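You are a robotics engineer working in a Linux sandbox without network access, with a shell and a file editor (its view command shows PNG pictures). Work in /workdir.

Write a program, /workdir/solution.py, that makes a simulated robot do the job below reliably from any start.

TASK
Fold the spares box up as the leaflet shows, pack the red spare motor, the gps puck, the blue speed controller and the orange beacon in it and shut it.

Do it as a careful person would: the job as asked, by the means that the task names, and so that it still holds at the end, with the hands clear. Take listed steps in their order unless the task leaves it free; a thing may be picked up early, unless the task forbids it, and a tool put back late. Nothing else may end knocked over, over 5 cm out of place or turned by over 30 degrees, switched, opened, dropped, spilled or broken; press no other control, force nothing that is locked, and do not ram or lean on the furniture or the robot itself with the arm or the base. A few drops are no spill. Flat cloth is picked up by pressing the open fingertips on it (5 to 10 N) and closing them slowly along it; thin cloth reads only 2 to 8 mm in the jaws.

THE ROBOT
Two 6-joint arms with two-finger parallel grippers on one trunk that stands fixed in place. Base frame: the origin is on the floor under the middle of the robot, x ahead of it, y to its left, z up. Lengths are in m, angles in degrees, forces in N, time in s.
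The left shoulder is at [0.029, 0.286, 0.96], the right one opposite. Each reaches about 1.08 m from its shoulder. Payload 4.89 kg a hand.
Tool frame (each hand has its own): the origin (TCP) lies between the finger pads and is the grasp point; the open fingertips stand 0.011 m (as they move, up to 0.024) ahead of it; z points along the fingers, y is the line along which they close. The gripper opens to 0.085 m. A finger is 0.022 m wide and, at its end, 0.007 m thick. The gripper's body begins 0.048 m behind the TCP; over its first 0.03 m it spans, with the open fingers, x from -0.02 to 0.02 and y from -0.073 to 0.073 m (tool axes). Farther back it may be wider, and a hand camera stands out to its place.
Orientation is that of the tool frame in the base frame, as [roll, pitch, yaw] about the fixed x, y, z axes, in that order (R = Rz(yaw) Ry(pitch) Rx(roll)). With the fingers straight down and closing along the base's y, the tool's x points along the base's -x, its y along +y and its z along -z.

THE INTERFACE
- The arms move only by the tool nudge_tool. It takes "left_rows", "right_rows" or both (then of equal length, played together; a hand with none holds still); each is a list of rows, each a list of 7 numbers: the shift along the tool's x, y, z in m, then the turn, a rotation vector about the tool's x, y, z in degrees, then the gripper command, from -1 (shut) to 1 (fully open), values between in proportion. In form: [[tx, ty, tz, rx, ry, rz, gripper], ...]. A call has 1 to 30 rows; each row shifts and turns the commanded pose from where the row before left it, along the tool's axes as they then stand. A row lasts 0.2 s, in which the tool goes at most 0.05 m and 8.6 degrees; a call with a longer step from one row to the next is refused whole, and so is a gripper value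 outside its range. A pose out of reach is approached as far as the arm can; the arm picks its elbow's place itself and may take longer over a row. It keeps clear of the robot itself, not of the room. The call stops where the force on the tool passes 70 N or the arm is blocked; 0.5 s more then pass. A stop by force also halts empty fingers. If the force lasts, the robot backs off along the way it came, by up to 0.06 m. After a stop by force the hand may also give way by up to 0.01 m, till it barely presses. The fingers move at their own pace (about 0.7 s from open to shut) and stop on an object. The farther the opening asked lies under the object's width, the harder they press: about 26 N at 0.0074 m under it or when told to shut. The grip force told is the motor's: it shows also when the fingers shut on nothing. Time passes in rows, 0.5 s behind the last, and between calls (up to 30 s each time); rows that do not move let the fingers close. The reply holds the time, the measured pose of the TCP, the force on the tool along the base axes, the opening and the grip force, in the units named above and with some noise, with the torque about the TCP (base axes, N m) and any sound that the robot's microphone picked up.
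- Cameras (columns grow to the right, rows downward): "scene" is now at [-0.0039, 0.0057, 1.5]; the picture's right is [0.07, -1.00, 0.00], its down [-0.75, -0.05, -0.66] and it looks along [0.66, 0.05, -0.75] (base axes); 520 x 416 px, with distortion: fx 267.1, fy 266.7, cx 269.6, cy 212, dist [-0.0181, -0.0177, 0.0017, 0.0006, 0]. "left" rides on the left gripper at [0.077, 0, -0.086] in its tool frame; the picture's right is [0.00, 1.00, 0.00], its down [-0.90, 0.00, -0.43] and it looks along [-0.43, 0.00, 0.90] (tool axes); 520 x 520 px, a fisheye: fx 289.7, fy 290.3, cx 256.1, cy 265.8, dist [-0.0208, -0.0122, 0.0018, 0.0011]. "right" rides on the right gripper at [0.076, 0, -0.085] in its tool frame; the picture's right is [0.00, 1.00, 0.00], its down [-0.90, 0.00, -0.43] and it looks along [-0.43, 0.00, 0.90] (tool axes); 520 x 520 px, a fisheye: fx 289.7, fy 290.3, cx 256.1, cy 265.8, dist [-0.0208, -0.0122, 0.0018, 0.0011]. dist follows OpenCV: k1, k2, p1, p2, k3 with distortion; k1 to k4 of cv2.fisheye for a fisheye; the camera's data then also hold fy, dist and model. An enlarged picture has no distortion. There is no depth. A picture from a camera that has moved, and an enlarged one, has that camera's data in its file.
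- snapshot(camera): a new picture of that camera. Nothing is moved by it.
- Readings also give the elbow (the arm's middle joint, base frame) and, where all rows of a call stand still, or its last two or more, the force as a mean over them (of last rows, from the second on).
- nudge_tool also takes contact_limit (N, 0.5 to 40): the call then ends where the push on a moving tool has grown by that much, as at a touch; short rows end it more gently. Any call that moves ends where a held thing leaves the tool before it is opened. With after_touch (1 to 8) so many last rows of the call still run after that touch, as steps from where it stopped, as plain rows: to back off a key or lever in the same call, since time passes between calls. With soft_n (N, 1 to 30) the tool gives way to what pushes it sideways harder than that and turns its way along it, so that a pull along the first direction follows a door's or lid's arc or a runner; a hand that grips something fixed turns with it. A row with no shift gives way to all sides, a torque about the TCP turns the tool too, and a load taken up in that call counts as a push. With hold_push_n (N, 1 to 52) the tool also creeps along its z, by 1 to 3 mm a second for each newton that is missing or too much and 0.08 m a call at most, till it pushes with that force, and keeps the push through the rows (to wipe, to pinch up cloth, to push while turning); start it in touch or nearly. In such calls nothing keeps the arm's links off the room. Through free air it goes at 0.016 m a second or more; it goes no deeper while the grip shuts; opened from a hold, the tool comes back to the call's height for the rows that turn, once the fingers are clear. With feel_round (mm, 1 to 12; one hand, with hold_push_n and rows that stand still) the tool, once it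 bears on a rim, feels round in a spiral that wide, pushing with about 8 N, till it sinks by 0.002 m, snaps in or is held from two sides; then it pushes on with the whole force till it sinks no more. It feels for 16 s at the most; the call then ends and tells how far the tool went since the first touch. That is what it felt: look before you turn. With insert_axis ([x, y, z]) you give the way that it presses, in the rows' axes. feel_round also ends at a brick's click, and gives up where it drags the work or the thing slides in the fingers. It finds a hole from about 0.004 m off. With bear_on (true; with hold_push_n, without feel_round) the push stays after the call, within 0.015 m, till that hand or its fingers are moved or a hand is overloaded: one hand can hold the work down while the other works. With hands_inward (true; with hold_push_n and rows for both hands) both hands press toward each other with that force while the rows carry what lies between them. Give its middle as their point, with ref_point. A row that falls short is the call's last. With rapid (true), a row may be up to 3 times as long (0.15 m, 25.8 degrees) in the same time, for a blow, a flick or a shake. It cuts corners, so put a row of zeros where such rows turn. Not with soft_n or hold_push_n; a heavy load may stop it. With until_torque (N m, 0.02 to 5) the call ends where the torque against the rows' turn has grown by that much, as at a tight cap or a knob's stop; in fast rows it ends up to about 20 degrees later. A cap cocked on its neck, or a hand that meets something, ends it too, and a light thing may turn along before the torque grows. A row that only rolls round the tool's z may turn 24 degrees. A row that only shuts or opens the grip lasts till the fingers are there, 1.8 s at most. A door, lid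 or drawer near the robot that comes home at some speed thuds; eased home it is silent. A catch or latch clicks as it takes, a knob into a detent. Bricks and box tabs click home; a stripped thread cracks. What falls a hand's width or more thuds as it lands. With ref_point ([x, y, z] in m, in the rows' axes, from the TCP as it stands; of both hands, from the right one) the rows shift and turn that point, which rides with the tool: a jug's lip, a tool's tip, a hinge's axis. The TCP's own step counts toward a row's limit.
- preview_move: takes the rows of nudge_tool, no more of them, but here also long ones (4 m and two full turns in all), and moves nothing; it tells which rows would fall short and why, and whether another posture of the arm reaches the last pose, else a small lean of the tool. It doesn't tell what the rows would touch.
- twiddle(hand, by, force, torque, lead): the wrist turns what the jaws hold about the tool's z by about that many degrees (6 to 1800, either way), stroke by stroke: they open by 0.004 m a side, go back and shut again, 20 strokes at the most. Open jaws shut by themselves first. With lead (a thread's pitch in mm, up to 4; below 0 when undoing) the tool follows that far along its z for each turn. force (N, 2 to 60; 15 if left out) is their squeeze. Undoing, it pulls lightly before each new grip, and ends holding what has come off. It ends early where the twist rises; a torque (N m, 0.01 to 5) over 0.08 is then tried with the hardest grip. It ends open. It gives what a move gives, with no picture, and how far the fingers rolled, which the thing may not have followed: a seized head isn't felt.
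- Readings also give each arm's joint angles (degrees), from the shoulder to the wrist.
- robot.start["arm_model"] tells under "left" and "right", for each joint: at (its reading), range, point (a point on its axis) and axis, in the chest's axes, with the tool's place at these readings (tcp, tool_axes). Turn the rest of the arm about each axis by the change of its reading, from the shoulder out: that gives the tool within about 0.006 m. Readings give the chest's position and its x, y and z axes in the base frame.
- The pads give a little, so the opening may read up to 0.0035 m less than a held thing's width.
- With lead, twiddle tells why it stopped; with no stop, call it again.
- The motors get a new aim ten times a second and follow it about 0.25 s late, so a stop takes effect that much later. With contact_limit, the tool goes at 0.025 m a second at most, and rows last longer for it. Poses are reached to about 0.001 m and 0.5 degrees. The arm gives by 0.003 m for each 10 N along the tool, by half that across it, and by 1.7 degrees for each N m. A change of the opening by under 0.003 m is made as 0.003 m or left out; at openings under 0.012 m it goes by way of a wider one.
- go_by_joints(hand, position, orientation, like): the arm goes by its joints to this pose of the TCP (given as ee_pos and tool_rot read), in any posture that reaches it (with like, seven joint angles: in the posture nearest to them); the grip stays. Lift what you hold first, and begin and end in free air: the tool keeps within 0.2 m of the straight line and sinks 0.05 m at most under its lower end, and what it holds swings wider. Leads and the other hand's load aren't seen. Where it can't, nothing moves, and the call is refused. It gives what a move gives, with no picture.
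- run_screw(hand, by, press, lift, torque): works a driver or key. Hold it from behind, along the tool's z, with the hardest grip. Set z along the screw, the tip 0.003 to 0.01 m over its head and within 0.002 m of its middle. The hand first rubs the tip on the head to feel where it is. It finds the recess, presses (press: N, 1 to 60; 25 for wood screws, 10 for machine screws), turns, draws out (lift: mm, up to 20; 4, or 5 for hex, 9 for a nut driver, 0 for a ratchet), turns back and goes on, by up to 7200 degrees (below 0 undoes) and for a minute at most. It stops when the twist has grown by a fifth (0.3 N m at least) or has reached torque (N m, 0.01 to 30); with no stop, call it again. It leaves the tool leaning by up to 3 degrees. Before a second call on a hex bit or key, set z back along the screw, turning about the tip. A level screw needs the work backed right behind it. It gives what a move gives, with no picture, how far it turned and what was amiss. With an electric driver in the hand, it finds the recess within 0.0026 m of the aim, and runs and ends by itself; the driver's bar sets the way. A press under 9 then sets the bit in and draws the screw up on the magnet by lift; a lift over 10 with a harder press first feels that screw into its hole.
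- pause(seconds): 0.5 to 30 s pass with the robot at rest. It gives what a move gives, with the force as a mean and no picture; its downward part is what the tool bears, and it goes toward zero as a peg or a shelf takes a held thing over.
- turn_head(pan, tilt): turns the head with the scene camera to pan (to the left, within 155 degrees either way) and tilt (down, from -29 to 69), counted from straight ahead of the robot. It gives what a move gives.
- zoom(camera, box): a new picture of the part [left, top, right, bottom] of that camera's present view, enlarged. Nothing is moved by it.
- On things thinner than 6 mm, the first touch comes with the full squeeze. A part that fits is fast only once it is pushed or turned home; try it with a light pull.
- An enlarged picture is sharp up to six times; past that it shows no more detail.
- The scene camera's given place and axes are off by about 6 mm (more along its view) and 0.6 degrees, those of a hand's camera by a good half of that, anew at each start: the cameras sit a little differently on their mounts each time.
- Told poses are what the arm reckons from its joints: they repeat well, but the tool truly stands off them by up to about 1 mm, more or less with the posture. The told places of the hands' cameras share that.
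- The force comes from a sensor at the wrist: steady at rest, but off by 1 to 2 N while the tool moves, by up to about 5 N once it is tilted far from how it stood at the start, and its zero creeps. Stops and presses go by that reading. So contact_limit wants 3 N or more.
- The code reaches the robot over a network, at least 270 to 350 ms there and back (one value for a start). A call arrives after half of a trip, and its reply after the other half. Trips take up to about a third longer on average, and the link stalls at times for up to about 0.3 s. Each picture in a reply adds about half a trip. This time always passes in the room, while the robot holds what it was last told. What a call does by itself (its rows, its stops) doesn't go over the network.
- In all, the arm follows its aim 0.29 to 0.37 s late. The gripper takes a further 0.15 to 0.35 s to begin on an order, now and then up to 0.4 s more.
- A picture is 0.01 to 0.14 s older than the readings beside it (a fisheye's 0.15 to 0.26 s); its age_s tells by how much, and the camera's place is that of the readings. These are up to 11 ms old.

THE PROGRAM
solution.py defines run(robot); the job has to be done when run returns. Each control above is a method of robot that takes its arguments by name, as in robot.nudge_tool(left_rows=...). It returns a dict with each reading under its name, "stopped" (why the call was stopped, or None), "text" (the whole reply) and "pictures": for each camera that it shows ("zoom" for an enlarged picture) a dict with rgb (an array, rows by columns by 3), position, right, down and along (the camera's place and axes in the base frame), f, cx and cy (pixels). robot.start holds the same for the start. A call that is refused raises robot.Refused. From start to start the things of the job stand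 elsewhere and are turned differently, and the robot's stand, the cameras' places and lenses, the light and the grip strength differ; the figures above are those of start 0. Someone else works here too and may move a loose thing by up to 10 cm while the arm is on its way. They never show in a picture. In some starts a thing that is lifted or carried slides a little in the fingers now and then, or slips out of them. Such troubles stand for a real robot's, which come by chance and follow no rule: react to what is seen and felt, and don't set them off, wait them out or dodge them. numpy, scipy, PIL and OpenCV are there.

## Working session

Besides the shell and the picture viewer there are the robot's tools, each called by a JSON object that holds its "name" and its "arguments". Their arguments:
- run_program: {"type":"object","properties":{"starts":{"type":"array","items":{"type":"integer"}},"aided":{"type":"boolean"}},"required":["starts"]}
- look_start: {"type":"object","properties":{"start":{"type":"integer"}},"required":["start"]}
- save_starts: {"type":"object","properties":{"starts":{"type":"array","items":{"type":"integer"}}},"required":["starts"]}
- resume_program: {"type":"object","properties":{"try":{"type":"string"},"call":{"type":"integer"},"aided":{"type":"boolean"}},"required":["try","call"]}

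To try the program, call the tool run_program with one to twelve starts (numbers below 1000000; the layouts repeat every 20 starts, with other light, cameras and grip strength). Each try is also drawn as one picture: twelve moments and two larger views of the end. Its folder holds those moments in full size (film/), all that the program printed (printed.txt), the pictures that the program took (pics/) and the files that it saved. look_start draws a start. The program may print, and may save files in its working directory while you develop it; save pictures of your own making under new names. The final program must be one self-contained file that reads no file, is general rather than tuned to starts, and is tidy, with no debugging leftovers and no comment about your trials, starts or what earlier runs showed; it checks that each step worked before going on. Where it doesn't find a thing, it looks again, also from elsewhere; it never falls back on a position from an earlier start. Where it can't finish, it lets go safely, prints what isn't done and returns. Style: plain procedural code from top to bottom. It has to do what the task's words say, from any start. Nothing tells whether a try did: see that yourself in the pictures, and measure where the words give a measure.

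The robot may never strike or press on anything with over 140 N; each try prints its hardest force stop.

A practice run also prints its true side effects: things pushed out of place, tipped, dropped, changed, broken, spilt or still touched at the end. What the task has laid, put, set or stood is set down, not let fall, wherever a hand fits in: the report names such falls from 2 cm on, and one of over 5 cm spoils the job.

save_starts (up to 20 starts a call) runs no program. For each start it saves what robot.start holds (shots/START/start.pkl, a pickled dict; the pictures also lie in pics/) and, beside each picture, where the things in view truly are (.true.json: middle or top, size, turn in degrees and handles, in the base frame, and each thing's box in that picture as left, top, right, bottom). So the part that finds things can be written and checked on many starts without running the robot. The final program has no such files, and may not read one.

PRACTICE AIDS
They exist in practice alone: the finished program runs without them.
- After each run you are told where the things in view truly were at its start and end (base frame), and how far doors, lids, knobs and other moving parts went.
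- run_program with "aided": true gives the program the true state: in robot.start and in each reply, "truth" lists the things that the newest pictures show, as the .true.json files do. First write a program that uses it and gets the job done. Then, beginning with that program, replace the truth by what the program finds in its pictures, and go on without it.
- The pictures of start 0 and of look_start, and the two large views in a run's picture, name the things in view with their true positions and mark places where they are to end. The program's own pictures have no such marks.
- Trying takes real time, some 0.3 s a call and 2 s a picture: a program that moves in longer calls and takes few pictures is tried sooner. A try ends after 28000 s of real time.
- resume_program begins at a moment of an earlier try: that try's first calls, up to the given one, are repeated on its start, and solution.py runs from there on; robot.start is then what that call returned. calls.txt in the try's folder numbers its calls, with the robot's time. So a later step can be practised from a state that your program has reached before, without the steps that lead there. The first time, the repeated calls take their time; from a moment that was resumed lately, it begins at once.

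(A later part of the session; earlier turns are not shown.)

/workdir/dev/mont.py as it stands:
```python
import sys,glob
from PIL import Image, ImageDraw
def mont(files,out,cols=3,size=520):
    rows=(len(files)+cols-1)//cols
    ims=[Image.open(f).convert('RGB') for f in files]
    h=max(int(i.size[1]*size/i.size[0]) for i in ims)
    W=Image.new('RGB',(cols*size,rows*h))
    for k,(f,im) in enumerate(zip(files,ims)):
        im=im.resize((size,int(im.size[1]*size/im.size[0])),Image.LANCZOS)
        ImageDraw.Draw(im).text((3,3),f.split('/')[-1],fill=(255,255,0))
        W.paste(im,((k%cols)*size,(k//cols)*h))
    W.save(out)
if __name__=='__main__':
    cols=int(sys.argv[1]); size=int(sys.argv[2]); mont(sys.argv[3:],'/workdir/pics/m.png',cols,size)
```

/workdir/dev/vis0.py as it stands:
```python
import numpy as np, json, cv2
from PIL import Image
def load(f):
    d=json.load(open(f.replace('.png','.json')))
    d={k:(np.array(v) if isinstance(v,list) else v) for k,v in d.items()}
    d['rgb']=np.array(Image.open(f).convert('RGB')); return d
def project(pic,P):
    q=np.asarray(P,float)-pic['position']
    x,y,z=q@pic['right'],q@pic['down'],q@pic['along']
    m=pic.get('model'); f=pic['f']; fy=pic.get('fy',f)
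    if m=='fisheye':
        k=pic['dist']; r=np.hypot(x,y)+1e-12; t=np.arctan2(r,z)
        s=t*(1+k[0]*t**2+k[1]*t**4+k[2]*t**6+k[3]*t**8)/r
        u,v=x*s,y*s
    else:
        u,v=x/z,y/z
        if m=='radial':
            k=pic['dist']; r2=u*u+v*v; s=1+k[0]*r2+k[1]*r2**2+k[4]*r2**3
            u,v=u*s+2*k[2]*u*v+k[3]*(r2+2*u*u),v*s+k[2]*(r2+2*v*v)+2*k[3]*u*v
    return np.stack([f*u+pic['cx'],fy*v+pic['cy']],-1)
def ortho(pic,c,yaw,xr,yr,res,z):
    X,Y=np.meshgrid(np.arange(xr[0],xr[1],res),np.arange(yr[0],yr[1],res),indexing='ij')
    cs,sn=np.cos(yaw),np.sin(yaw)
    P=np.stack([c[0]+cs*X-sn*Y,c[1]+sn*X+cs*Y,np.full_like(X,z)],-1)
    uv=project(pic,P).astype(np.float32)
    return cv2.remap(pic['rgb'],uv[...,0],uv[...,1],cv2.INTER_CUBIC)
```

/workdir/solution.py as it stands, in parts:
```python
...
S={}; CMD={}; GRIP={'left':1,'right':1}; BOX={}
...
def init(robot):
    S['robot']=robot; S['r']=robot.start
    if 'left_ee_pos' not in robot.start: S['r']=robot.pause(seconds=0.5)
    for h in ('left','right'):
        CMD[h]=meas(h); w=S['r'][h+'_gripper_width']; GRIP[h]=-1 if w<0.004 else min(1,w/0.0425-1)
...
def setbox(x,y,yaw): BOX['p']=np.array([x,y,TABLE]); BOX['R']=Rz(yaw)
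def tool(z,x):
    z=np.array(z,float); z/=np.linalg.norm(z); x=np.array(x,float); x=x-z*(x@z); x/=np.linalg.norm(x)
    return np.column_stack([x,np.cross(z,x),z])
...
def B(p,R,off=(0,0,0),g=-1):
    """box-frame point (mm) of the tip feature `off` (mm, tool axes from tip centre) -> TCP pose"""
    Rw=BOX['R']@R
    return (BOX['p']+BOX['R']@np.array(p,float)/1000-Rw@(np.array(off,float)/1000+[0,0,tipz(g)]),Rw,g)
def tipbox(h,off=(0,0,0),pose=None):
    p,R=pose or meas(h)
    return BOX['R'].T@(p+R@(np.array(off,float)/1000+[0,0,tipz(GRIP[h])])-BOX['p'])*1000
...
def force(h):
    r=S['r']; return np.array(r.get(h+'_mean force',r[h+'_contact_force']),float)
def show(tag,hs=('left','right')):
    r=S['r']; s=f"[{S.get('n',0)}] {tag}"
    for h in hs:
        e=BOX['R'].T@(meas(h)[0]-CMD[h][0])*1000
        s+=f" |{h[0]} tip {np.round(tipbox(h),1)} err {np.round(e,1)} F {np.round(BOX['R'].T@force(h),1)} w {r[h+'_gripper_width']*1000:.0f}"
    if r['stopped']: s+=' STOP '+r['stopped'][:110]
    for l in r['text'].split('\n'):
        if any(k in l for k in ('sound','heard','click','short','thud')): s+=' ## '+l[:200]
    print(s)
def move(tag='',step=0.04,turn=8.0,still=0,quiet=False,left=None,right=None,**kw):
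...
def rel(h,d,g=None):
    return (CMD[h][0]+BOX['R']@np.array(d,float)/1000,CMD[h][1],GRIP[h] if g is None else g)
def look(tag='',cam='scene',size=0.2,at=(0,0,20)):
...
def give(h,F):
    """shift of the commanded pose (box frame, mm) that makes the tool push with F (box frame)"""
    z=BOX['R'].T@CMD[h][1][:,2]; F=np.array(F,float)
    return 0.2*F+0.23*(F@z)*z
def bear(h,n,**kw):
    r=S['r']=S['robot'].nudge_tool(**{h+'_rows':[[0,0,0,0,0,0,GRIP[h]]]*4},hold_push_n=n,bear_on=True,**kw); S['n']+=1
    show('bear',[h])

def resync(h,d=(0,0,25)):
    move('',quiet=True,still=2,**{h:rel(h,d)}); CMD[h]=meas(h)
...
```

```bash
cd /workdir; d=$(ls -d runs/* | tail -1); python3 dev/mont.py 3 520 $(ls $d/pics/*right.png | tail -n +2)
```

```text
(no output)
```

View /workdir/pics/m.png

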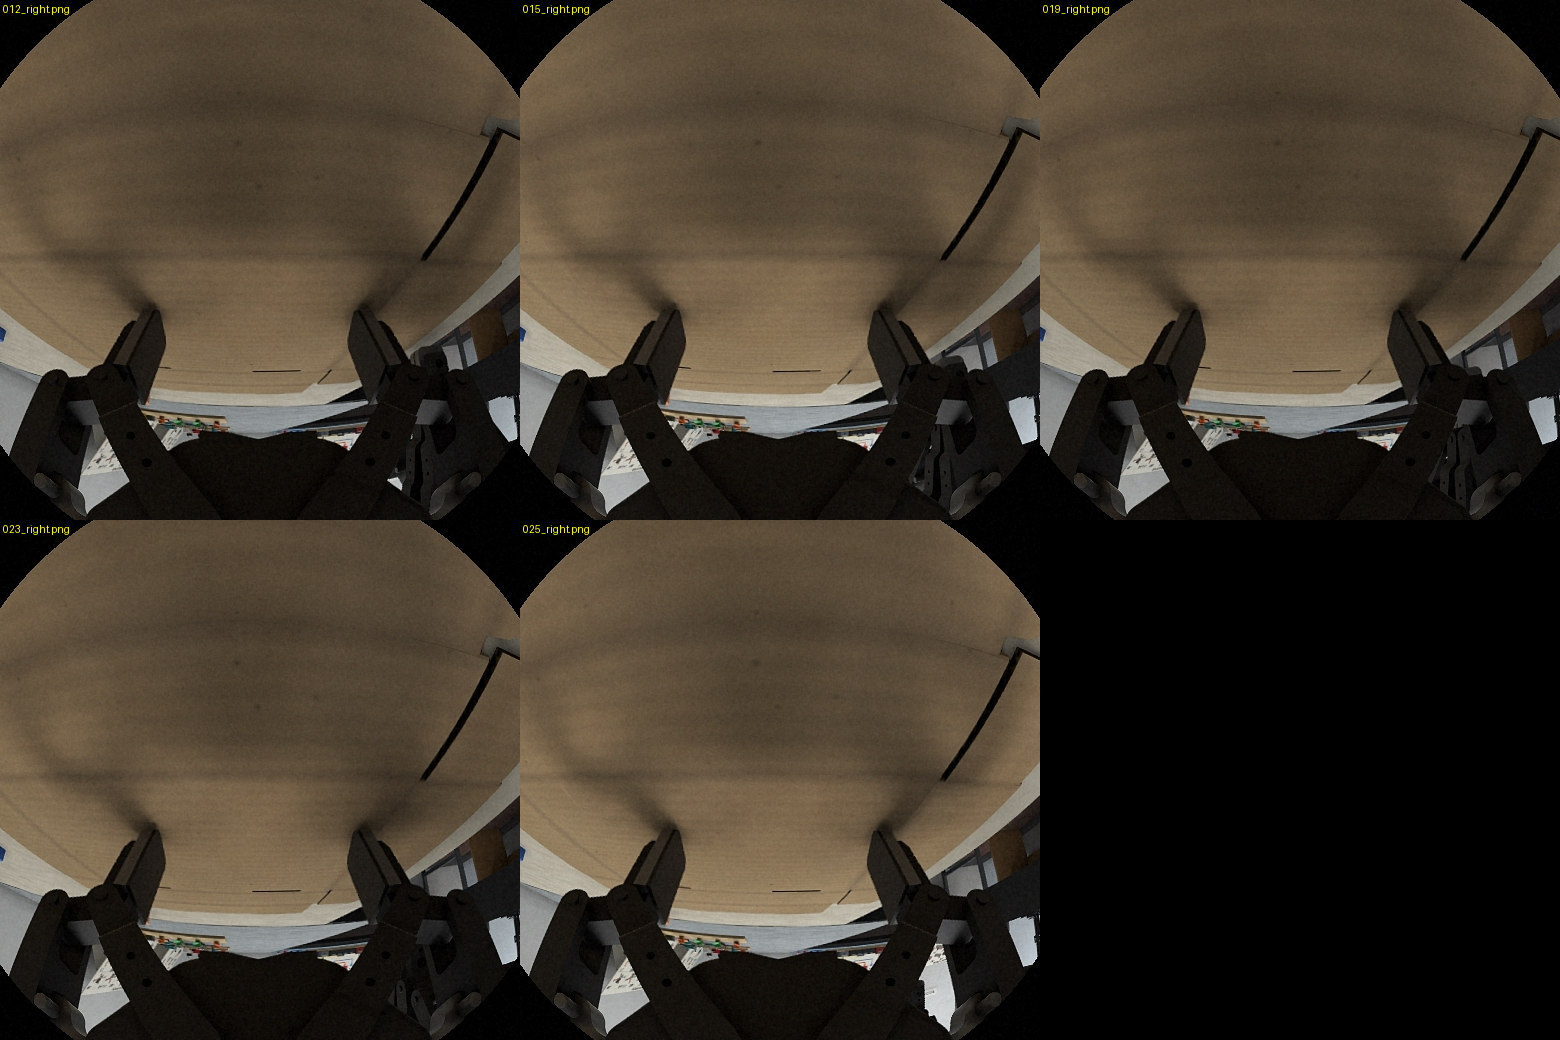

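```bash
cd /workdir; python3 - <<'E'
s=open('dev/lib1.py').read()
s=s.replace("hold_push_n=n,bear_on=True,**kw)","hold_push_n=n,bear_on=True,insert_axis=[float(v) for v in -CMD[h][1][2]],**kw)")
s=s.replace("""s+=f" |{h[0]} tip {np.round(tipbox(h),1)} err {np.round(e,1)} F {np.round(BOX['R'].T@force(h),1)} w {r[h+'_gripper_width']*1000:.0f}\"""","""f=lambda v:','.join('%.1f'%x for x in v); s+=f" |{h[0]} {f(tipbox(h))} e {f(e)} F {f(BOX['R'].T@(force(h)-ZERO[h]))} w{r[h+'_gripper_width']*1000:.0f}\"""")
s=s.replace("s+=' STOP '+r['stopped'][:110]","s+=' STOP '+('touch' if 'as was asked' in r['stopped'] else r['stopped'][:150])")
s+='''
ZERO={'left':np.zeros(3),'right':np.zeros(3)}
def tare(h):
    move('',quiet=True,still=3,**{h:rel(h,[0,0,0])}); ZERO[h]=force(h)
'''
open('dev/lib1.py','w').write(s)
E
cat > dev/e.py <<'E'
def run(robot):
    init(robot); setbox(0.529,0.071,-176.2)
    V=tool([0,0,-1],[1,0,0])
    Rh=tool([0,-0.34,-0.94],[0,1,0]); oh=(11,0,0)
    move('hold',right=[B([0,100,200],Rh,g=1),B([0,100,12],Rh,off=oh,g=1)],left=B([0,-120,200],V))
    tare('right')
    move('press',right=B([0,100,-3],Rh,off=oh,g=1),step=0.002,contact_limit=4)
    bear('right',35)
    move('l',left=B([0,-220,10],V)); tare('left')
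    move('table',left=B([0,-220,-3],V),step=0.002,contact_limit=3)
    move('p',left=rel('left',[0,0,-3]),still=2)
    for k in range(2): move('drag table',left=rel('left',[0,6,0]),step=0.002)
    move('l',left=[rel('left',[0,0,20]),B([0,-110,10],V)])
    move('card',left=B([0,-110,-3],V),step=0.002,contact_limit=3)
    move('p',left=rel('left',[0,0,-3]),still=2)
    for k in range(2): move('drag card',left=rel('left',[0,6,0]),step=0.002)
    move('l',left=[rel('left',[0,0,20]),B([0,-200,10],V),B([0,-200,1],V)])
    move('edge',left=B([0,-170,1],V),step=0.002,contact_limit=3)
    move('p',left=rel('left',[0,1.5,0]),still=2)
    for k in range(2): move('drag edge back',left=rel('left',[5,0,0]),step=0.002)
    T=tool([0,0.07,-1],[1,0,0]); o=(0,42.5,0)
    print(T)
    move('l',left=[rel('left',[0,-10,20]),B([0,-190,20],T,o,1),B([0,-190,1],T,o,1)],still=3)
    move('edge',left=B([0,-170,1],T,o,1),step=0.002,contact_limit=3)
    move('p',left=rel('left',[0,1.5,0]),still=2)
    for k in range(2): move('drag edge pad',left=rel('left',[5,0,0]),step=0.002)
    move('l',left=rel('left',[0,-30,100])); show('')
    resync('right')
E
cat dev/vis0.py dev/lib1.py dev/e.py > solution.py
```

```text
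(no output)
```

{"name": "run_program", "arguments": {"starts": [2]}}

```text
start 2: the program ran to its end; ended at 53 s after 27 calls; force stops 0; side effects: none; picture: runs/013_start2/film.png
truly, at the start (base frame, m): spares box middle [0.529, 0.071, 0.741], turned -176.0 degrees; red spare motor middle [0.662, -0.229, 0.751], turned 39.0 degrees; spares box inside top [0.529, 0.069, 0.743], turned -176.0 degrees; gps puck middle [0.754, -0.094, 0.749], turned -155.0 degrees; blue speed controller middle [0.755, 0.121, 0.748], turned 7.0 degrees; orange beacon middle [0.639, 0.31, 0.749], turned -103.0 degrees; spares box lid flap middle [0.548, -0.217, 0.741], turned to 0.0 degrees (shut 90.0, open 0.0); spares box left lid wing middle [0.647, -0.122, 0.741], turned to 0.0 degrees (shut 90.0, open 0.0); spares box lid middle [0.542, -0.126, 0.741], turned to 0.0 degrees (shut 90.0, open 0.0); spares box left front ear middle [0.638, 0.18, 0.741], turned to -0.0 degrees (shut 90.0, open 0.0); spares box left back ear middle [0.651, -0.022, 0.741], turned to 0.0 degrees (shut 90.0, open 0.0); gps mast middle [0.827, 0.667, 0.79], turned 90.0 degrees; spares box inner wall middle [0.519, 0.227, 0.741], turned to 0.0 degrees (shut 90.0, open 0.0); spares box right lid wing middle [0.436, -0.136, 0.741], turned to 0.0 degrees (shut 90.0, open 0.0); spares box wall top middle [0.521, 0.2, 0.741], turned to -0.0 degrees (shut 90.0, open 0.0); spares box back wall middle [0.536, -0.03, 0.741], turned to -0.0 degrees (shut 90.0, open 0.0)
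truly, at the end (base frame, m): spares box middle [0.53, 0.071, 0.742], turned -176.0 degrees; red spare motor middle [0.662, -0.229, 0.751], turned 39.0 degrees; spares box inside top [0.53, 0.069, 0.743], turned -176.0 degrees; gps puck middle [0.754, -0.094, 0.749], turned -155.0 degrees; blue speed controller middle [0.755, 0.121, 0.748], turned 7.0 degrees; orange beacon middle [0.639, 0.31, 0.749], turned -103.0 degrees; spares box back wall middle [0.536, -0.03, 0.741], turned to 0.0 degrees (shut 90.0, open 0.0); spares box lid middle [0.542, -0.126, 0.741], turned to -0.0 degrees (shut 90.0, open 0.0); spares box inner wall middle [0.52, 0.227, 0.742], turned to -0.0 degrees (shut 90.0, open 0.0); spares box right back ear middle [0.42, -0.037, 0.742], turned to 0.1 degrees (shut 90.0, open 0.0); spares box left back ear middle [0.652, -0.022, 0.742], turned to 0.1 degrees (shut 90.0, open 0.0); spares box wall top middle [0.521, 0.2, 0.742], turned to 0.0 degrees (shut 90.0, open 0.0); spares box front wall middle [0.523, 0.172, 0.742], turned to -0.0 degrees (shut 90.0, open 0.0); spares box right side middle [0.414, 0.063, 0.742], turned to 0.1 degrees (shut 90.0, open 0.0); spares box left side middle [0.645, 0.078, 0.742], turned to 0.1 degrees (shut 90.0, open 0.0); spares box right lid wing middle [0.437, -0.136, 0.742], turned to 0.0 degrees (shut 90.0, open 0.0)
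truly, parts that move: spares box lid flap turns from 90 (shut) to 0 (open) degrees: 0 at the start, 0 to 0 on the way, -0 at the end; spares box left lid wing turns from 90 (shut) to 0 (open) degrees: 0 at the start, 0 to 0 on the way, 0 at the end; spares box lid turns from 90 (shut) to 0 (open) degrees: 0 at the start, 0 to 0.4 on the way, -0 at the end; spares box left front ear turns from 90 (shut) to 0 (open) degrees: -0 at the start, -0 to -0 on the way, -0 at the end; spares box left back ear turns from 90 (shut) to 0 (open) degrees: 0 at the start, 0 to 0.1 on the way, 0.1 at the end; spares box inner wall turns from 90 (shut) to 0 (open) degrees: 0 at the start, 0 to 0 on the way, -0 at the end; spares box right lid wing turns from 90 (shut) to 0 (open) degrees: 0 at the start, 0 to 0 on the way, 0 at the end; spares box wall top turns from 90 (shut) to 0 (open) degrees: -0 at the start, -0 to 0.1 on the way, 0 at the end
[1] hold |l -0.3,-119.8,200.8 e -0.3,0.2,0.8 F -0.1,0.3,0.5 w0 |r -0.1,89.1,16.1 e -0.1,-0.5,0.4 F 0.3,-0.9,0.0 w85
[3] press |r 0.4,89.2,6.9 e 0.4,-0.4,0.0 F 0.0,0.0,0.6 w85 STOP touch
[4] bear |r 0.0,89.1,6.0 e 0.0,-0.5,-0.9 F 5.6,1.3,25.2 w86
[5] l |l 0.0,-219.6,11.2 e 0.0,0.3,1.2 F 0.2,0.4,0.8 w0
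[7] table |l -0.5,-219.7,-0.0 e -0.5,0.3,0.0 F -0.9,-0.1,0.9 w0 STOP touch
[8] p |l -0.4,-219.7,-0.1 e -0.4,0.3,2.9 F -0.3,-0.3,6.8 w0
[9] drag table |l -0.3,-215.3,-0.1 e -0.3,-1.2,2.9 F -0.4,-4.6,7.0 w0
[10] drag table |l -0.1,-210.0,-0.3 e -0.1,-1.9,2.7 F 0.1,-5.8,10.1 w0
[11] l |l -0.2,-110.7,9.4 e -0.2,-0.7,-0.6 F 0.0,-0.4,0.1 w0
[12] card |l -0.7,-111.0,3.0 e -0.7,-1.0,0.0 F 0.1,-0.6,-0.3 w0 STOP touch
[13] p |l -0.6,-111.0,2.6 e -0.6,-1.0,2.6 F 0.0,-0.8,5.8 w0
[14] drag card |l -0.7,-105.9,2.6 e -0.6,-1.8,2.6 F -0.9,-4.0,5.8 w0
[15] drag card |l -1.0,-99.2,2.9 e -1.0,-1.2,2.9 F 0.3,-3.2,6.3 w0
[16] l |l -0.9,-199.5,1.1 e -0.9,0.5,0.1 F -0.3,-0.2,-0.3 w0
[17] edge |l -1.0,-183.4,2.4 e -1.0,0.0,1.4 F 0.4,1.5,3.3 w0 STOP touch
[18] p |l -0.9,-183.1,2.4 e -0.8,-1.1,1.4 F -0.6,-2.7,4.3 w0
[19] drag edge back |l 3.5,-182.7,2.4 e -1.4,-0.8,1.4 F -2.4,-0.5,2.5 w0
[20] drag edge back |l 8.4,-182.2,2.4 e -1.6,-0.2,1.4 F -2.8,-0.5,3.0 w0
[[ 1.          0.          0.        ]
 [ 0.         -0.99755897  0.06982913]
 [ 0.         -0.06982913 -0.99755897]]
[21] l |l -0.0,-148.0,3.7 e -0.1,-0.4,-0.2 F -0.1,0.2,0.4 w85
[22] edge |l -0.4,-135.8,5.1 e -0.4,-0.0,1.2 F -1.2,-0.1,2.9 w86 STOP touch
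[23] p |l -0.3,-134.8,5.6 e -0.3,-0.5,1.7 F -1.3,0.1,2.8 w86
[24] drag edge pad |l 3.8,-134.3,5.6 e -1.2,-0.1,1.7 F -1.7,0.4,3.2 w86
[25] drag edge pad |l 9.1,-134.3,5.3 e -0.9,-0.0,1.4 F -2.0,-0.2,3.1 w86
[26] l |l 9.9,-164.1,104.3 e -0.1,0.1,0.4 F 0.0,0.2,-0.2 w85
[26]  |l 9.9,-164.1,104.3 e -0.1,0.1,0.4 F 0.0,0.2,-0.2 w85 |r -0.9,89.3,5.9 e -0.9,-0.4,-1.0 F 3.4,1.5,35.7 w86
```

```bash
cd /workdir; cat > dev/e.py <<'E'
def run(robot):
    init(robot); setbox(0.529,0.071,-176.2)
    Rh=tool([0,-0.34,-0.94],[0,1,0]); oh=(11,0,0)
    move('hold',right=[B([20,70,200],Rh,g=1),B([20,70,12],Rh,off=oh,g=1)],left=B([200,-170,200],tool([0,0,-1],[1,0,0])))
    tare('right')
    move('press',right=B([20,70,-3],Rh,off=oh,g=1),step=0.002,contact_limit=4)
    move('press',right=rel('right',give('right',[0,0,-10])),still=2)
    move('drag',right=rel('right',[75,0,0]),step=0.008,still=2)
    r=look('dragged'); b=[t for t in r['truth'] if t['name']=='spares box'][0]
    setbox(b['centre'][0],b['centre'][1],b['yaw']-0.2)
    bear('right',25)
    a=np.radians(35); d=np.array([np.sin(a),0,np.cos(a)])
    Rl=tool(-d,[1,0,0]); o=(-11,0,0); Y=-50
    def at(t):
        t=np.radians(t); u=np.array([np.cos(t),0,np.sin(t)]); n=np.array([np.sin(t),0,-np.cos(t)])
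        e=np.array([91.5,Y,1.5])+48.5*u+1.5*n
        return e-8*(d if t<np.pi/2-a else u),e,u,n
    move('vert',left=[B([160,Y,100],Rl,o),B([150,Y,-8],Rl,o)]); tare('left')
    for t in (-3,5,10,15,20,30,20,10,30,45,60,45,30,20,60,75,90,75,60,45,90,110,130,110,90,75,60):
        t0=S.get('t',-3); S['t']=t
        move('',left=[B(at(x)[0],Rl,o) for x in np.linspace(t0,t,int(abs(t-t0)/5)+2)[1:]],still=3,quiet=True)
        F=-BOX['R'].T@(force('left')-ZERO['left']); c,e,u,n=at(t)
        p=(e if t<55 else c)-[91.5,Y,1.5]
        print(t,'F',np.round(F,2),'torque mNm %.0f'%(p[0]*F[2]-p[2]*F[0]),'err',np.round(tipbox('left',o)-c,1))
    move('away',left=[rel('left',[30,0,0]),rel('left',[30,-150,100])],still=3)
    look('released')
    robot.pause(seconds=20); look('later')
E
cat dev/vis0.py dev/lib1.py dev/e.py > solution.py
```

```text
(no output)
```

{"name": "run_program", "arguments": {"starts": [2], "aided": true}}

```text
start 2: the program crashed; ended at 85 s after 38 calls; force stops 0; side effects: spares box is still touched; picture: runs/014_start2/film.png
truly, at the start (base frame, m): spares box middle [0.529, 0.071, 0.741], turned -176.0 degrees; red spare motor middle [0.662, -0.229, 0.751], turned 39.0 degrees; spares box inside top [0.529, 0.069, 0.743], turned -176.0 degrees; gps puck middle [0.754, -0.094, 0.749], turned -155.0 degrees; blue speed controller middle [0.755, 0.121, 0.748], turned 7.0 degrees; orange beacon middle [0.639, 0.31, 0.749], turned -103.0 degrees; spares box lid flap middle [0.548, -0.217, 0.741], turned to 0.0 degrees (shut 90.0, open 0.0); spares box left lid wing middle [0.647, -0.122, 0.741], turned to 0.0 degrees (shut 90.0, open 0.0); spares box lid middle [0.542, -0.126, 0.741], turned to 0.0 degrees (shut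 90.0, open 0.0); spares box left front ear middle [0.638, 0.18, 0.741], turned to -0.0 degrees (shut 90.0, open 0.0); spares box left back ear middle [0.651, -0.022, 0.741], turned to 0.0 degrees (shut 90.0, open 0.0); gps mast middle [0.827, 0.667, 0.79], turned 90.0 degrees; spares box inner wall middle [0.519, 0.227, 0.741], turned to 0.0 degrees (shut 90.0, open 0.0); spares box right lid wing middle [0.436, -0.136, 0.741], turned to 0.0 degrees (shut 90.0, open 0.0); spares box wall top middle [0.521, 0.2, 0.741], turned to -0.0 degrees (shut 90.0, open 0.0); spares box back wall middle [0.536, -0.03, 0.741], turned to -0.0 degrees (shut 90.0, open 0.0)
truly, at the end (base frame, m): spares box middle [0.492, 0.059, 0.741], turned 176.0 degrees; red spare motor middle [0.662, -0.229, 0.751], turned 39.0 degrees; spares box inside top [0.492, 0.057, 0.743], turned 176.0 degrees; gps puck middle [0.754, -0.094, 0.749], turned -155.0 degrees; blue speed controller middle [0.755, 0.121, 0.748], turned 7.0 degrees; orange beacon middle [0.639, 0.31, 0.749], turned -103.0 degrees; spares box back wall middle [0.484, -0.042, 0.742], turned to 0.4 degrees (shut 90.0, open 0.0); spares box right back ear middle [0.372, -0.034, 0.754], turned to -1.4 degrees (shut 90.0, open 0.0); spares box right side middle [0.38, 0.067, 0.754], turned to 32.0 degrees (shut 90.0, open 0.0); spares box right front ear middle [0.387, 0.169, 0.754], turned to -0.0 degrees (shut 90.0, open 0.0); spares box lid middle [0.477, -0.138, 0.742], turned to -0.3 degrees (shut 90.0, open 0.0); spares box right lid wing middle [0.372, -0.134, 0.742], turned to 0.0 degrees (shut 90.0, open 0.0); spares box front wall middle [0.499, 0.16, 0.742], turned to 0.1 degrees (shut 90.0, open 0.0); spares box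 left back ear middle [0.6, -0.05, 0.742], turned to 1.3 degrees (shut 90.0, open 0.0); spares box left side middle [0.608, 0.05, 0.742], turned to 0.1 degrees (shut 90.0, open 0.0); spares box wall top middle [0.501, 0.187, 0.742], turned to -0.0 degrees (shut 90.0, open 0.0)
truly, parts that move: spares box lid flap turns from 90 (shut) to 0 (open) degrees: 0 at the start, 0 to 0 on the way, 0 at the end; spares box left lid wing turns from 90 (shut) to 0 (open) degrees: 0 at the start, 0 to 0 on the way, -0 at the end; spares box lid turns from 90 (shut) to 0 (open) degrees: 0 at the start, -0.3 to 0 on the way, -0.3 at the end; spares box left front ear turns from 90 (shut) to 0 (open) degrees: -0 at the start, -0 to -0 on the way, -0 at the end; spares box left back ear turns from 90 (shut) to 0 (open) degrees: 0 at the start, 0 to 3.7 on the way, 1.3 at the end; spares box inner wall turns from 90 (shut) to 0 (open) degrees: 0 at the start, 0 to 0 on the way, -0 at the end; spares box right lid wing turns from 90 (shut) to 0 (open) degrees: 0 at the start, 0 to 0 on the way, 0 at the end; spares box wall top turns from 90 (shut) to 0 (open) degrees: -0 at the start, -0 to -0 on the way, -0 at the end
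[1] hold |l 200.1,-170.3,200.6 e 0.1,-0.2,0.6 F -0.3,0.6,0.6 w0 |r 20.0,58.8,16.2 e -0.0,-0.8,0.5 F 0.5,-0.6,-0.2 w85
[3] press |r 20.3,59.3,7.0 e 0.3,-0.3,0.0 F 0.4,0.3,0.6 w85 STOP touch
[4] press |r 20.1,59.0,6.7 e 0.1,0.1,3.7 F 2.0,3.3,8.9 w86
[5] drag |r 93.3,58.4,6.3 e -1.6,-0.4,3.2 F -2.7,0.2,7.2 w86
[7] LOOK dragged: box [0.482, 0.068, 0.741] -177.0 tilt 0
[8] bear |r 45.1,59.2,5.8 e -1.7,-0.6,2.7 F 0.8,1.5,22.0 w86
[9] vert |l 159.9,-50.7,-13.6 e 0.9,-0.6,0.7 F 0.6,0.8,0.0 w0
-3 F [ 0.01 -0.01 -0.03] torque mNm -1 err [ 0.5 -1.   0.9]
5 F [-2.17  1.32  0.65] torque mNm 37 err [ 0.6 -0.6 -0. ]
10 F [-2.65 -0.15  2.15] torque mNm 122 err [ 1.2 -0.5 -0.4]
15 F [-2.95  0.07  2.89] torque mNm 169 err [ 1.3 -0.3 -0. ]
20 F [-5.    0.19  2.85] torque mNm 207 err [ 1.8 -0.8 -0.4]
30 F [-7.55 -0.41  2.78] torque mNm 292 err [ 2.  -0.7 -0.3]
20 F [-0.94  0.61  1.83] torque mNm 99 err [ 0.5 -1.   0.5]
10 F [-0.14  0.07  0.71] torque mNm 35 err [ 0.4 -1.2  1.1]
30 F [-7.   -0.97  2.11] torque mNm 251 err [ 2.2 -1.  -0.4]
45 F [-4.72  1.67  2.1 ] torque mNm 231 err [ 1.3 -1.1  0.1]
60 F [-5.04  1.1   1.87] torque mNm 213 err [ 1.6 -1.1 -0.4]
45 F [-1.06  0.17  1.01] torque mNm 71 err [ 0.3 -0.4 -0.2]
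30 F [-0.23  0.1   0.48] torque mNm 26 err [ 0.1 -0.4  0.3]
20 F [0.07 0.1  0.25] torque mNm 10 err [ 0.6 -1.1  0.8]
60 F [-3.84 -1.33  2.45] torque mNm 185 err [ 1.2 -0.7 -0.4]
75 F [-9.66  2.32  1.5 ] torque mNm 392 err [ 3.4 -1.1 -0.3]
90 F [-9.43  2.28  0.77] torque mNm 383 err [ 3.8 -1.  -0.4]
75 F [-0.29 -0.09  0.56] torque mNm 18 err [ 0.6 -0.5  0.3]
60 F [ 0.22  0.43 -0.09] torque mNm -10 err [ 0.5 -0.5  0.3]
45 F [ 0.05  0.53 -0.06] torque mNm -4 err [ 0.3 -1.1  0.4]
90 F [-0.26 -0.41  0.54] torque mNm 11 err [ 0.2 -0.9  0.2]
110 F [ 0.17 -0.19  0.63] torque mNm -14 err [ 0.8 -0.7  0.4]
130 F [-0.54  0.02 -0.39] torque mNm 27 err [ 0.5 -1.1  0.7]
110 F [-0.12  0.42  0.72] torque mNm -4 err [ 0.2 -0.9  0.1]
90 F [0.76 0.16 0.3 ] torque mNm -30 err [-0.  -0.8  0.1]
75 F [0.75 0.11 0.06] torque mNm -28 err [ 0.2 -0.5  0.5]
60 F [ 0.44  0.85 -0.1 ] torque mNm -17 err [-0.  -0.5  0.4]
[38] away |l 152.7,-117.8,75.1 e 30.6,-67.8,45.6 F -0.2,-0.5,0.1 w0 ## left hand out of reach, approached as far as the arm can: row 4 (row 4: the arm would meet the robot's body; short by 0.027 m and 0.0 degrees)
short
```

```bash
cd /workdir; cat > dev/e.py <<'E'
def run(robot):
    init(robot); setbox(0.529,0.071,-176.2)
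    Rh=tool([0.5,0,-0.866],[1,0,0]); oh=(-11,0,0)
    move('hold',right=[B([-45,0,200],Rh,g=1),B([-45,0,12],Rh,off=oh,g=1)],left=B([220,-150,200],tool([0,0,-1],[1,0,0])))
    tare('right')
    move('press',right=B([-45,0,-3],Rh,off=oh,g=1),step=0.002,contact_limit=4)
    move('press',right=rel('right',give('right',[0,0,-15])),still=2)
    bear('right',45)
    Rl=tool([0,0,-1],[1,0,0]); o=(-11,0,0); Y=0
    move('vert',left=[B([145,Y,200],Rl,o),B([145,Y,8],Rl,o)]); tare('left')
    move('table',left=B([145,Y,-3],Rl,o),step=0.002,contact_limit=3)
    z=tipbox('left',o)[2]
    move('edge',left=B([135,Y,z-0.5],Rl,o),step=0.002,still=3); show('edge')
    L=135-91.5
    def arc(t): t=np.radians(t); return B([91.5+L*np.cos(t),Y,z+L*np.sin(t)],Rl,o)
    for t0,t1 in ((0,10),(10,20),(20,30),(30,45),(45,60),(60,75)):
        move('arc',left=[arc(t) for t in np.linspace(t0,t1,4)[1:]],still=2,quiet=True)
        F=-BOX['R'].T@(force('left')-ZERO['left']); p=tipbox('left',o)-[91.5,0,1.5]
        show('arc %d torque %.0f r %.1f th %.1f'%(t1,p[0]*F[2]-p[2]*F[0],np.hypot(p[0],p[2]),np.degrees(np.arctan2(p[2],p[0]))))
    move('away',left=[rel('left',[40,0,10]),rel('left',[40,-150,100])],still=3)
    look('released')
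E
cat dev/vis0.py dev/lib1.py dev/e.py > solution.py
```

```text
(no output)
```

{"name": "run_program", "arguments": {"starts": [2], "aided": true}}

```text
start 2: the program ran to its end; ended at 37 s after 18 calls; force stops 0; side effects: spares box is still touched; picture: runs/015_start2/film.png
truly, at the start (base frame, m): spares box middle [0.529, 0.071, 0.741], turned -176.0 degrees; red spare motor middle [0.662, -0.229, 0.751], turned 39.0 degrees; spares box inside top [0.529, 0.069, 0.743], turned -176.0 degrees; gps puck middle [0.754, -0.094, 0.749], turned -155.0 degrees; blue speed controller middle [0.755, 0.121, 0.748], turned 7.0 degrees; orange beacon middle [0.639, 0.31, 0.749], turned -103.0 degrees; spares box lid flap middle [0.548, -0.217, 0.741], turned to 0.0 degrees (shut 90.0, open 0.0); spares box left lid wing middle [0.647, -0.122, 0.741], turned to 0.0 degrees (shut 90.0, open 0.0); spares box lid middle [0.542, -0.126, 0.741], turned to 0.0 degrees (shut 90.0, open 0.0); spares box left front ear middle [0.638, 0.18, 0.741], turned to -0.0 degrees (shut 90.0, open 0.0); spares box left back ear middle [0.651, -0.022, 0.741], turned to 0.0 degrees (shut 90.0, open 0.0); gps mast middle [0.827, 0.667, 0.79], turned 90.0 degrees; spares box inner wall middle [0.519, 0.227, 0.741], turned to 0.0 degrees (shut 90.0, open 0.0); spares box right lid wing middle [0.436, -0.136, 0.741], turned to 0.0 degrees (shut 90.0, open 0.0); spares box wall top middle [0.521, 0.2, 0.741], turned to -0.0 degrees (shut 90.0, open 0.0); spares box back wall middle [0.536, -0.03, 0.741], turned to -0.0 degrees (shut 90.0, open 0.0)
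truly, at the end (base frame, m): spares box middle [0.532, 0.071, 0.741], turned -176.0 degrees; red spare motor middle [0.662, -0.229, 0.751], turned 39.0 degrees; spares box inside top [0.532, 0.07, 0.743], turned -176.0 degrees; gps puck middle [0.754, -0.094, 0.749], turned -155.0 degrees; blue speed controller middle [0.755, 0.121, 0.748], turned 7.0 degrees; orange beacon middle [0.639, 0.31, 0.749], turned -103.0 degrees; spares box left side middle [0.648, 0.079, 0.741], turned to 0.1 degrees (shut 90.0, open 0.0); spares box front wall middle [0.526, 0.173, 0.742], turned to 0.0 degrees (shut 90.0, open 0.0); spares box back wall middle [0.538, -0.03, 0.741], turned to 0.2 degrees (shut 90.0, open 0.0); spares box left back ear middle [0.654, -0.022, 0.742], turned to 0.1 degrees (shut 90.0, open 0.0); spares box left front ear middle [0.641, 0.181, 0.742], turned to 0.0 degrees (shut 90.0, open 0.0); spares box wall top middle [0.524, 0.2, 0.742], turned to -0.0 degrees (shut 90.0, open 0.0); spares box right side middle [0.421, 0.065, 0.756], turned to 36.2 degrees (shut 90.0, open 0.0); spares box inner wall middle [0.522, 0.228, 0.742], turned to -0.0 degrees (shut 90.0, open 0.0); spares box right front ear middle [0.415, 0.167, 0.756], turned to -0.0 degrees (shut 90.0, open 0.0); spares box right back ear middle [0.427, -0.036, 0.756], turned to 0.1 degrees (shut 90.0, open 0.0)
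truly, parts that move: spares box lid flap turns from 90 (shut) to 0 (open) degrees: 0 at the start, 0 to 0 on the way, 0 at the end; spares box left lid wing turns from 90 (shut) to 0 (open) degrees: 0 at the start, 0 to 0 on the way, 0 at the end; spares box lid turns from 90 (shut) to 0 (open) degrees: 0 at the start, 0 to 0 on the way, 0 at the end; spares box left front ear turns from 90 (shut) to 0 (open) degrees: -0 at the start, -0 to -0 on the way, 0 at the end; spares box left back ear turns from 90 (shut) to 0 (open) degrees: 0 at the start, 0 to 0.1 on the way, 0.1 at the end; spares box inner wall turns from 90 (shut) to 0 (open) degrees: 0 at the start, 0 to 0 on the way, -0 at the end; spares box right lid wing turns from 90 (shut) to 0 (open) degrees: 0 at the start, 0 to 0 on the way, 0 at the end; spares box wall top turns from 90 (shut) to 0 (open) degrees: -0 at the start, -0 to -0 on the way, -0 at the end
[1] hold |l 219.6,-149.6,200.1 e -0.4,0.3,0.1 F 0.0,0.2,0.6 w0 |r -35.3,-0.7,17.4 e 0.2,-0.7,-0.1 F 0.1,0.3,0.0 w85
[3] press |r -35.2,-0.6,8.7 e 0.3,-0.6,0.0 F 0.1,-0.1,1.1 w85 STOP touch
[4] press |r -35.1,-0.5,8.2 e -1.1,-0.5,5.1 F -2.0,0.4,11.3 w86
[5] bear |r -35.3,-0.5,7.7 e -1.2,-0.5,4.6 F 4.7,3.4,36.3 w86
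[6] vert |l 155.1,0.5,8.4 e -0.9,0.4,0.4 F 0.4,0.1,0.7 w0
[8] table |l 154.9,0.6,0.3 e -1.1,0.5,0.0 F -0.2,0.2,0.0 w0 STOP touch
[9] edge |l 150.0,0.4,0.2 e 3.7,0.4,0.4 F 16.7,0.1,5.3 w0
[9] edge |l 150.0,0.4,0.2 e 3.7,0.4,0.4 F 16.7,0.1,5.3 w0 |r -36.1,-0.6,7.6 e -2.0,-0.6,4.6 F 3.3,1.6,42.5 w86
[10] arc 10 torque 123 r 46.7 th 5.2 |l 149.0,0.1,5.9 e 3.3,0.1,-2.0 F 14.0,0.6,-1.4 w0 |r -37.2,-0.7,7.3 e -3.1,-0.7,4.3 F 3.5,2.1,44.4 w86
[11] arc 20 torque 204 r 46.0 th 14.2 |l 147.1,0.1,13.0 e 3.4,0.1,-2.2 F 12.8,0.9,-1.3 w0 |r -37.6,-0.8,7.4 e -3.5,-0.8,4.3 F 2.9,2.0,44.9 w86
[12] arc 30 torque 237 r 46.2 th 24.3 |l 144.6,-0.0,20.7 e 4.0,-0.1,-1.4 F 14.4,0.6,0.9 w0 |r -37.7,-0.9,7.6 e -3.6,-0.9,4.5 F 1.4,1.8,44.6 w86
[13] arc 45 torque 199 r 46.4 th 40.8 |l 137.6,0.0,32.0 e 4.0,0.0,0.9 F 14.9,-0.9,7.2 w0 |r -37.8,-0.9,7.6 e -3.7,-1.0,4.5 F 0.8,1.7,44.3 w86
[14] arc 60 torque 160 r 42.0 th 59.6 |l 123.7,0.3,37.8 e -0.6,0.2,-0.2 F 7.9,-0.2,6.0 w0 |r -38.0,-0.9,7.6 e -3.9,-0.9,4.5 F 0.9,1.6,44.6 w86
[15] arc 75 torque 124 r 42.1 th 73.9 |l 114.1,0.2,42.0 e 0.3,0.1,-0.3 F 3.5,-0.3,1.5 w0 |r -38.0,-0.9,7.6 e -3.9,-0.9,4.5 F 1.0,1.7,44.7 w86
[16] away |l 153.2,-149.6,141.4 e -0.5,0.3,-0.9 F -0.3,-0.6,0.2 w0
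[18] LOOK released: box [0.532, 0.071, 0.741] -176.0 tilt 0; right side 36
```

```bash
cd /workdir; cat > dev/e.py <<'E'
def run(robot):
    init(robot); setbox(0.5315,0.0712,-176.2)
    Rl=tool([0,0,-1],[1,0,0]); o=(-11,0,0); Y=0
    def at(t,r=40):
        t=np.radians(t); u=np.array([np.cos(t),0,np.sin(t)]); n=np.array([np.sin(t),0,-np.cos(t)])
        return np.array([91.5,Y,1.5])+r*u+1.5*n
    move('',left=[B([150,0,120],Rl,o),B([140,0,25],Rl,o)]); tare('left')
    for T in (90,90,105,120,135,150,170):
        move('',left=[B([135,0,30],Rl,o),B([110,0,36],Rl,o)]+[B(at(t),Rl,o) for t in np.linspace(90,T,6)],step=0.008,still=3,quiet=True)
        F=-BOX['R'].T@(force('left')-ZERO['left']); p=tipbox('left',o)-[91.5,0,1.5]
        show('to %d torque %.0f r %.1f th %.1f'%(T,p[0]*F[2]-p[2]*F[0],np.hypot(p[0],p[2]),np.degrees(np.arctan2(p[2],p[0]))),['left'])
        if T==105:
            S['r']=robot.pause(seconds=25); show('held',['left'])
        move('',left=[B(at(t),Rl,o) for t in np.linspace(T,90,4)]+[B([135,0,40],Rl,o),B([150,0,70],Rl,o),B([150,-140,90],Rl,o)],step=0.03,quiet=True)
        look('released')
        if T==120:
            robot.pause(seconds=30); look('later')
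        move('',left=B([150,0,70],Rl,o),quiet=True)
E
cat dev/vis0.py dev/lib1.py dev/e.py > solution.py; tail -3 runs/015_start2/calls.txt
```

```text
16 36.3 s nudge_tool
17 36.6 s snapshot
18 37.1 s zoom
```

{"name": "resume_program", "arguments": {"try": "015_start2", "call": 16, "aided": true}}

```text
start 2: the program ran to its end; ended at 175 s after 34 calls; force stops 0; side effects: spares box is still touched; picture: runs/016_start2/film.png
truly, at the start (base frame, m): spares box middle [0.529, 0.071, 0.741], turned -176.0 degrees; red spare motor middle [0.662, -0.229, 0.751], turned 39.0 degrees; spares box inside top [0.529, 0.069, 0.743], turned -176.0 degrees; gps puck middle [0.754, -0.094, 0.749], turned -155.0 degrees; blue speed controller middle [0.755, 0.121, 0.748], turned 7.0 degrees; orange beacon middle [0.639, 0.31, 0.749], turned -103.0 degrees; spares box lid flap middle [0.548, -0.217, 0.741], turned to 0.0 degrees (shut 90.0, open 0.0); spares box left lid wing middle [0.647, -0.122, 0.741], turned to 0.0 degrees (shut 90.0, open 0.0); spares box lid middle [0.542, -0.126, 0.741], turned to 0.0 degrees (shut 90.0, open 0.0); spares box left front ear middle [0.638, 0.18, 0.741], turned to -0.0 degrees (shut 90.0, open 0.0); spares box left back ear middle [0.651, -0.022, 0.741], turned to 0.0 degrees (shut 90.0, open 0.0); gps mast middle [0.827, 0.667, 0.79], turned 90.0 degrees; spares box inner wall middle [0.519, 0.227, 0.741], turned to 0.0 degrees (shut 90.0, open 0.0); spares box right lid wing middle [0.436, -0.136, 0.741], turned to 0.0 degrees (shut 90.0, open 0.0); spares box wall top middle [0.521, 0.2, 0.741], turned to -0.0 degrees (shut 90.0, open 0.0); spares box back wall middle [0.536, -0.03, 0.741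], turned to -0.0 degrees (shut 90.0, open 0.0)
truly, at the end (base frame, m): spares box middle [0.533, 0.072, 0.741], turned -176.0 degrees; red spare motor middle [0.662, -0.229, 0.751], turned 39.0 degrees; spares box inside top [0.533, 0.07, 0.743], turned -176.0 degrees; gps puck middle [0.754, -0.094, 0.749], turned -155.0 degrees; blue speed controller middle [0.755, 0.121, 0.748], turned 7.0 degrees; orange beacon middle [0.639, 0.31, 0.749], turned -103.0 degrees; spares box left side middle [0.649, 0.079, 0.742], turned to 0.2 degrees (shut 90.0, open 0.0); spares box right side middle [0.441, 0.066, 0.766], turned to 88.7 degrees (shut 90.0, open 0.0); spares box front wall middle [0.526, 0.173, 0.742], turned to 0.0 degrees (shut 90.0, open 0.0); spares box back wall middle [0.539, -0.029, 0.741], turned to 0.2 degrees (shut 90.0, open 0.0); spares box right back ear middle [0.429, -0.029, 0.766], turned to -38.8 degrees (shut 90.0, open 0.0); spares box left back ear middle [0.654, -0.022, 0.742], turned to 0.3 degrees (shut 90.0, open 0.0); spares box left front ear middle [0.642, 0.181, 0.742], turned to 0.0 degrees (shut 90.0, open 0.0); spares box right front ear middle [0.416, 0.161, 0.766], turned to -38.8 degrees (shut 90.0, open 0.0); spares box wall top middle [0.525, 0.201, 0.742], turned to -0.0 degrees (shut 90.0, open 0.0); spares box inner wall middle [0.523, 0.228, 0.742], turned to -0.0 degrees (shut 90.0, open 0.0)
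truly, parts that move: spares box lid flap turns from 90 (shut) to 0 (open) degrees: 0 at the start, 0 to 0 on the way, 0 at the end; spares box left lid wing turns from 90 (shut) to 0 (open) degrees: 0 at the start, 0 to 0 on the way, 0 at the end; spares box lid turns from 90 (shut) to 0 (open) degrees: 0 at the start, 0 to 0 on the way, 0 at the end; spares box left front ear turns from 90 (shut) to 0 (open) degrees: -0 at the start, -0 to -0 on the way, 0 at the end; spares box left back ear turns from 90 (shut) to 0 (open) degrees: 0 at the start, 0 to 0.3 on the way, 0.3 at the end; spares box inner wall turns from 90 (shut) to 0 (open) degrees: 0 at the start, 0 to 0 on the way, -0 at the end; spares box right lid wing turns from 90 (shut) to 0 (open) degrees: 0 at the start, 0 to 0 on the way, 0 at the end; spares box wall top turns from 90 (shut) to 0 (open) degrees: -0 at the start, -0 to -0 on the way, -0 at the end
[1]  |l 150.8,0.2,25.3 e -0.2,0.2,0.3 F -0.6,-0.1,0.6 w0
[3] to 90 torque 18 r 40.4 th 87.4 |l 104.3,-0.3,41.9 e 0.3,-0.3,0.4 F 0.4,0.4,-0.1 w0
[6] LOOK released: box [0.532, 0.071, 0.741] -176.0 tilt 0; right side 36
[8] to 90 torque 186 r 48.2 th 89.2 |l 103.2,0.4,49.6 e -0.5,0.3,8.1 F 4.2,-4.1,21.4 w0
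[10] LOOK released: box [0.532, 0.071, 0.741] -176.0 tilt 0; right side 47
[12] to 105 torque 165 r 39.0 th 102.5 |l 94.1,-0.2,39.7 e 0.4,-0.2,-0.9 F 4.3,0.7,-0.0 w0
[12] held |l 93.8,-0.4,39.8 e 0.1,-0.4,-0.8 F 4.0,0.4,-0.4 w0
[14] LOOK released: box [0.532, 0.072, 0.741] -176.0 tilt 0; right side 61
[16] to 120 torque 146 r 39.0 th 118.0 |l 84.2,-0.0,36.0 e 0.4,-0.1,-0.9 F 3.9,0.3,0.6 w0
[18] LOOK released: box [0.532, 0.072, 0.741] -176.0 tilt 0; right side 66
[19] LOOK later: box [0.532, 0.072, 0.741] -176.0 tilt 0; right side 66
[21] to 135 torque 152 r 38.7 th 133.1 |l 76.1,0.1,29.8 e 0.7,0.1,-1.1 F 4.4,0.8,1.1 w0
[23] LOOK released: box [0.532, 0.072, 0.741] -176.0 tilt 0; right side 73
[25] to 150 torque 634 r 38.9 th 145.2 |l 70.6,-0.3,23.8 e 1.8,-0.4,1.0 F 12.4,-0.9,11.2 w0
[27] LOOK released: box [0.532, 0.072, 0.741] -176.0 tilt 0; right front ear -10; right side 81; right back ear -9
[29] to 170 torque 1047 r 38.4 th 160.6 |l 66.3,-0.2,14.3 e 2.9,-0.3,4.3 F 17.2,-2.7,22.9 w0
[31] LOOK released: box [0.533, 0.072, 0.741] -176.0 tilt 0; right front ear -39; right side 89; right back ear -39
```

```bash
cd /workdir; cat > dev/e.py <<'E'
def run(robot):
    init(robot); setbox(0.5322,0.0715,-176.2)
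    Rl=tool([0,0,-1],[1,0,0]); o=(-11,0,0); Y=0
    def at(t,r=40):
        t=np.radians(t); u=np.array([np.cos(t),0,np.sin(t)]); n=np.array([np.sin(t),0,-np.cos(t)])
        return np.array([91.5,Y,1.5])+r*u+1.5*n
    move('',left=[B([160,0,120],Rl,o),B([150,0,15],Rl,o)]); tare('left')
    for T,H in ((120,0),(120,0),(120,10),(120,30),(120,90),(138,0),(138,60)):
        move('',left=[B([150,0,15],Rl,o),B([125,0,15],Rl,o),B([110,0,30],Rl,o)]+[B(at(t),Rl,o) for t in np.linspace(90,T,6)],step=0.008,still=3,quiet=True)
        while True:
            F=-BOX['R'].T@(force('left')-ZERO['left']); p=tipbox('left',o)-[91.5,0,1.5]
            print('to %d torque %.0f r %.1f th %.1f'%(T,p[0]*F[2]-p[2]*F[0],np.hypot(p[0],p[2]),np.degrees(np.arctan2(p[2],p[0]))),'left',H)
            if H<=0: break
            S['r']=robot.pause(seconds=min(H,30)); H-=30
        move('',left=[B(at(t),Rl,o) for t in np.linspace(T,50,8)]+[B([150,0,40],Rl,o),B([150,-140,40],Rl,o)],step=0.03,quiet=True)
        look('released')
        move('',left=B([150,0,30],Rl,o),quiet=True)
E
cat dev/vis0.py dev/lib1.py dev/e.py > solution.py
```

```text
(no output)
```

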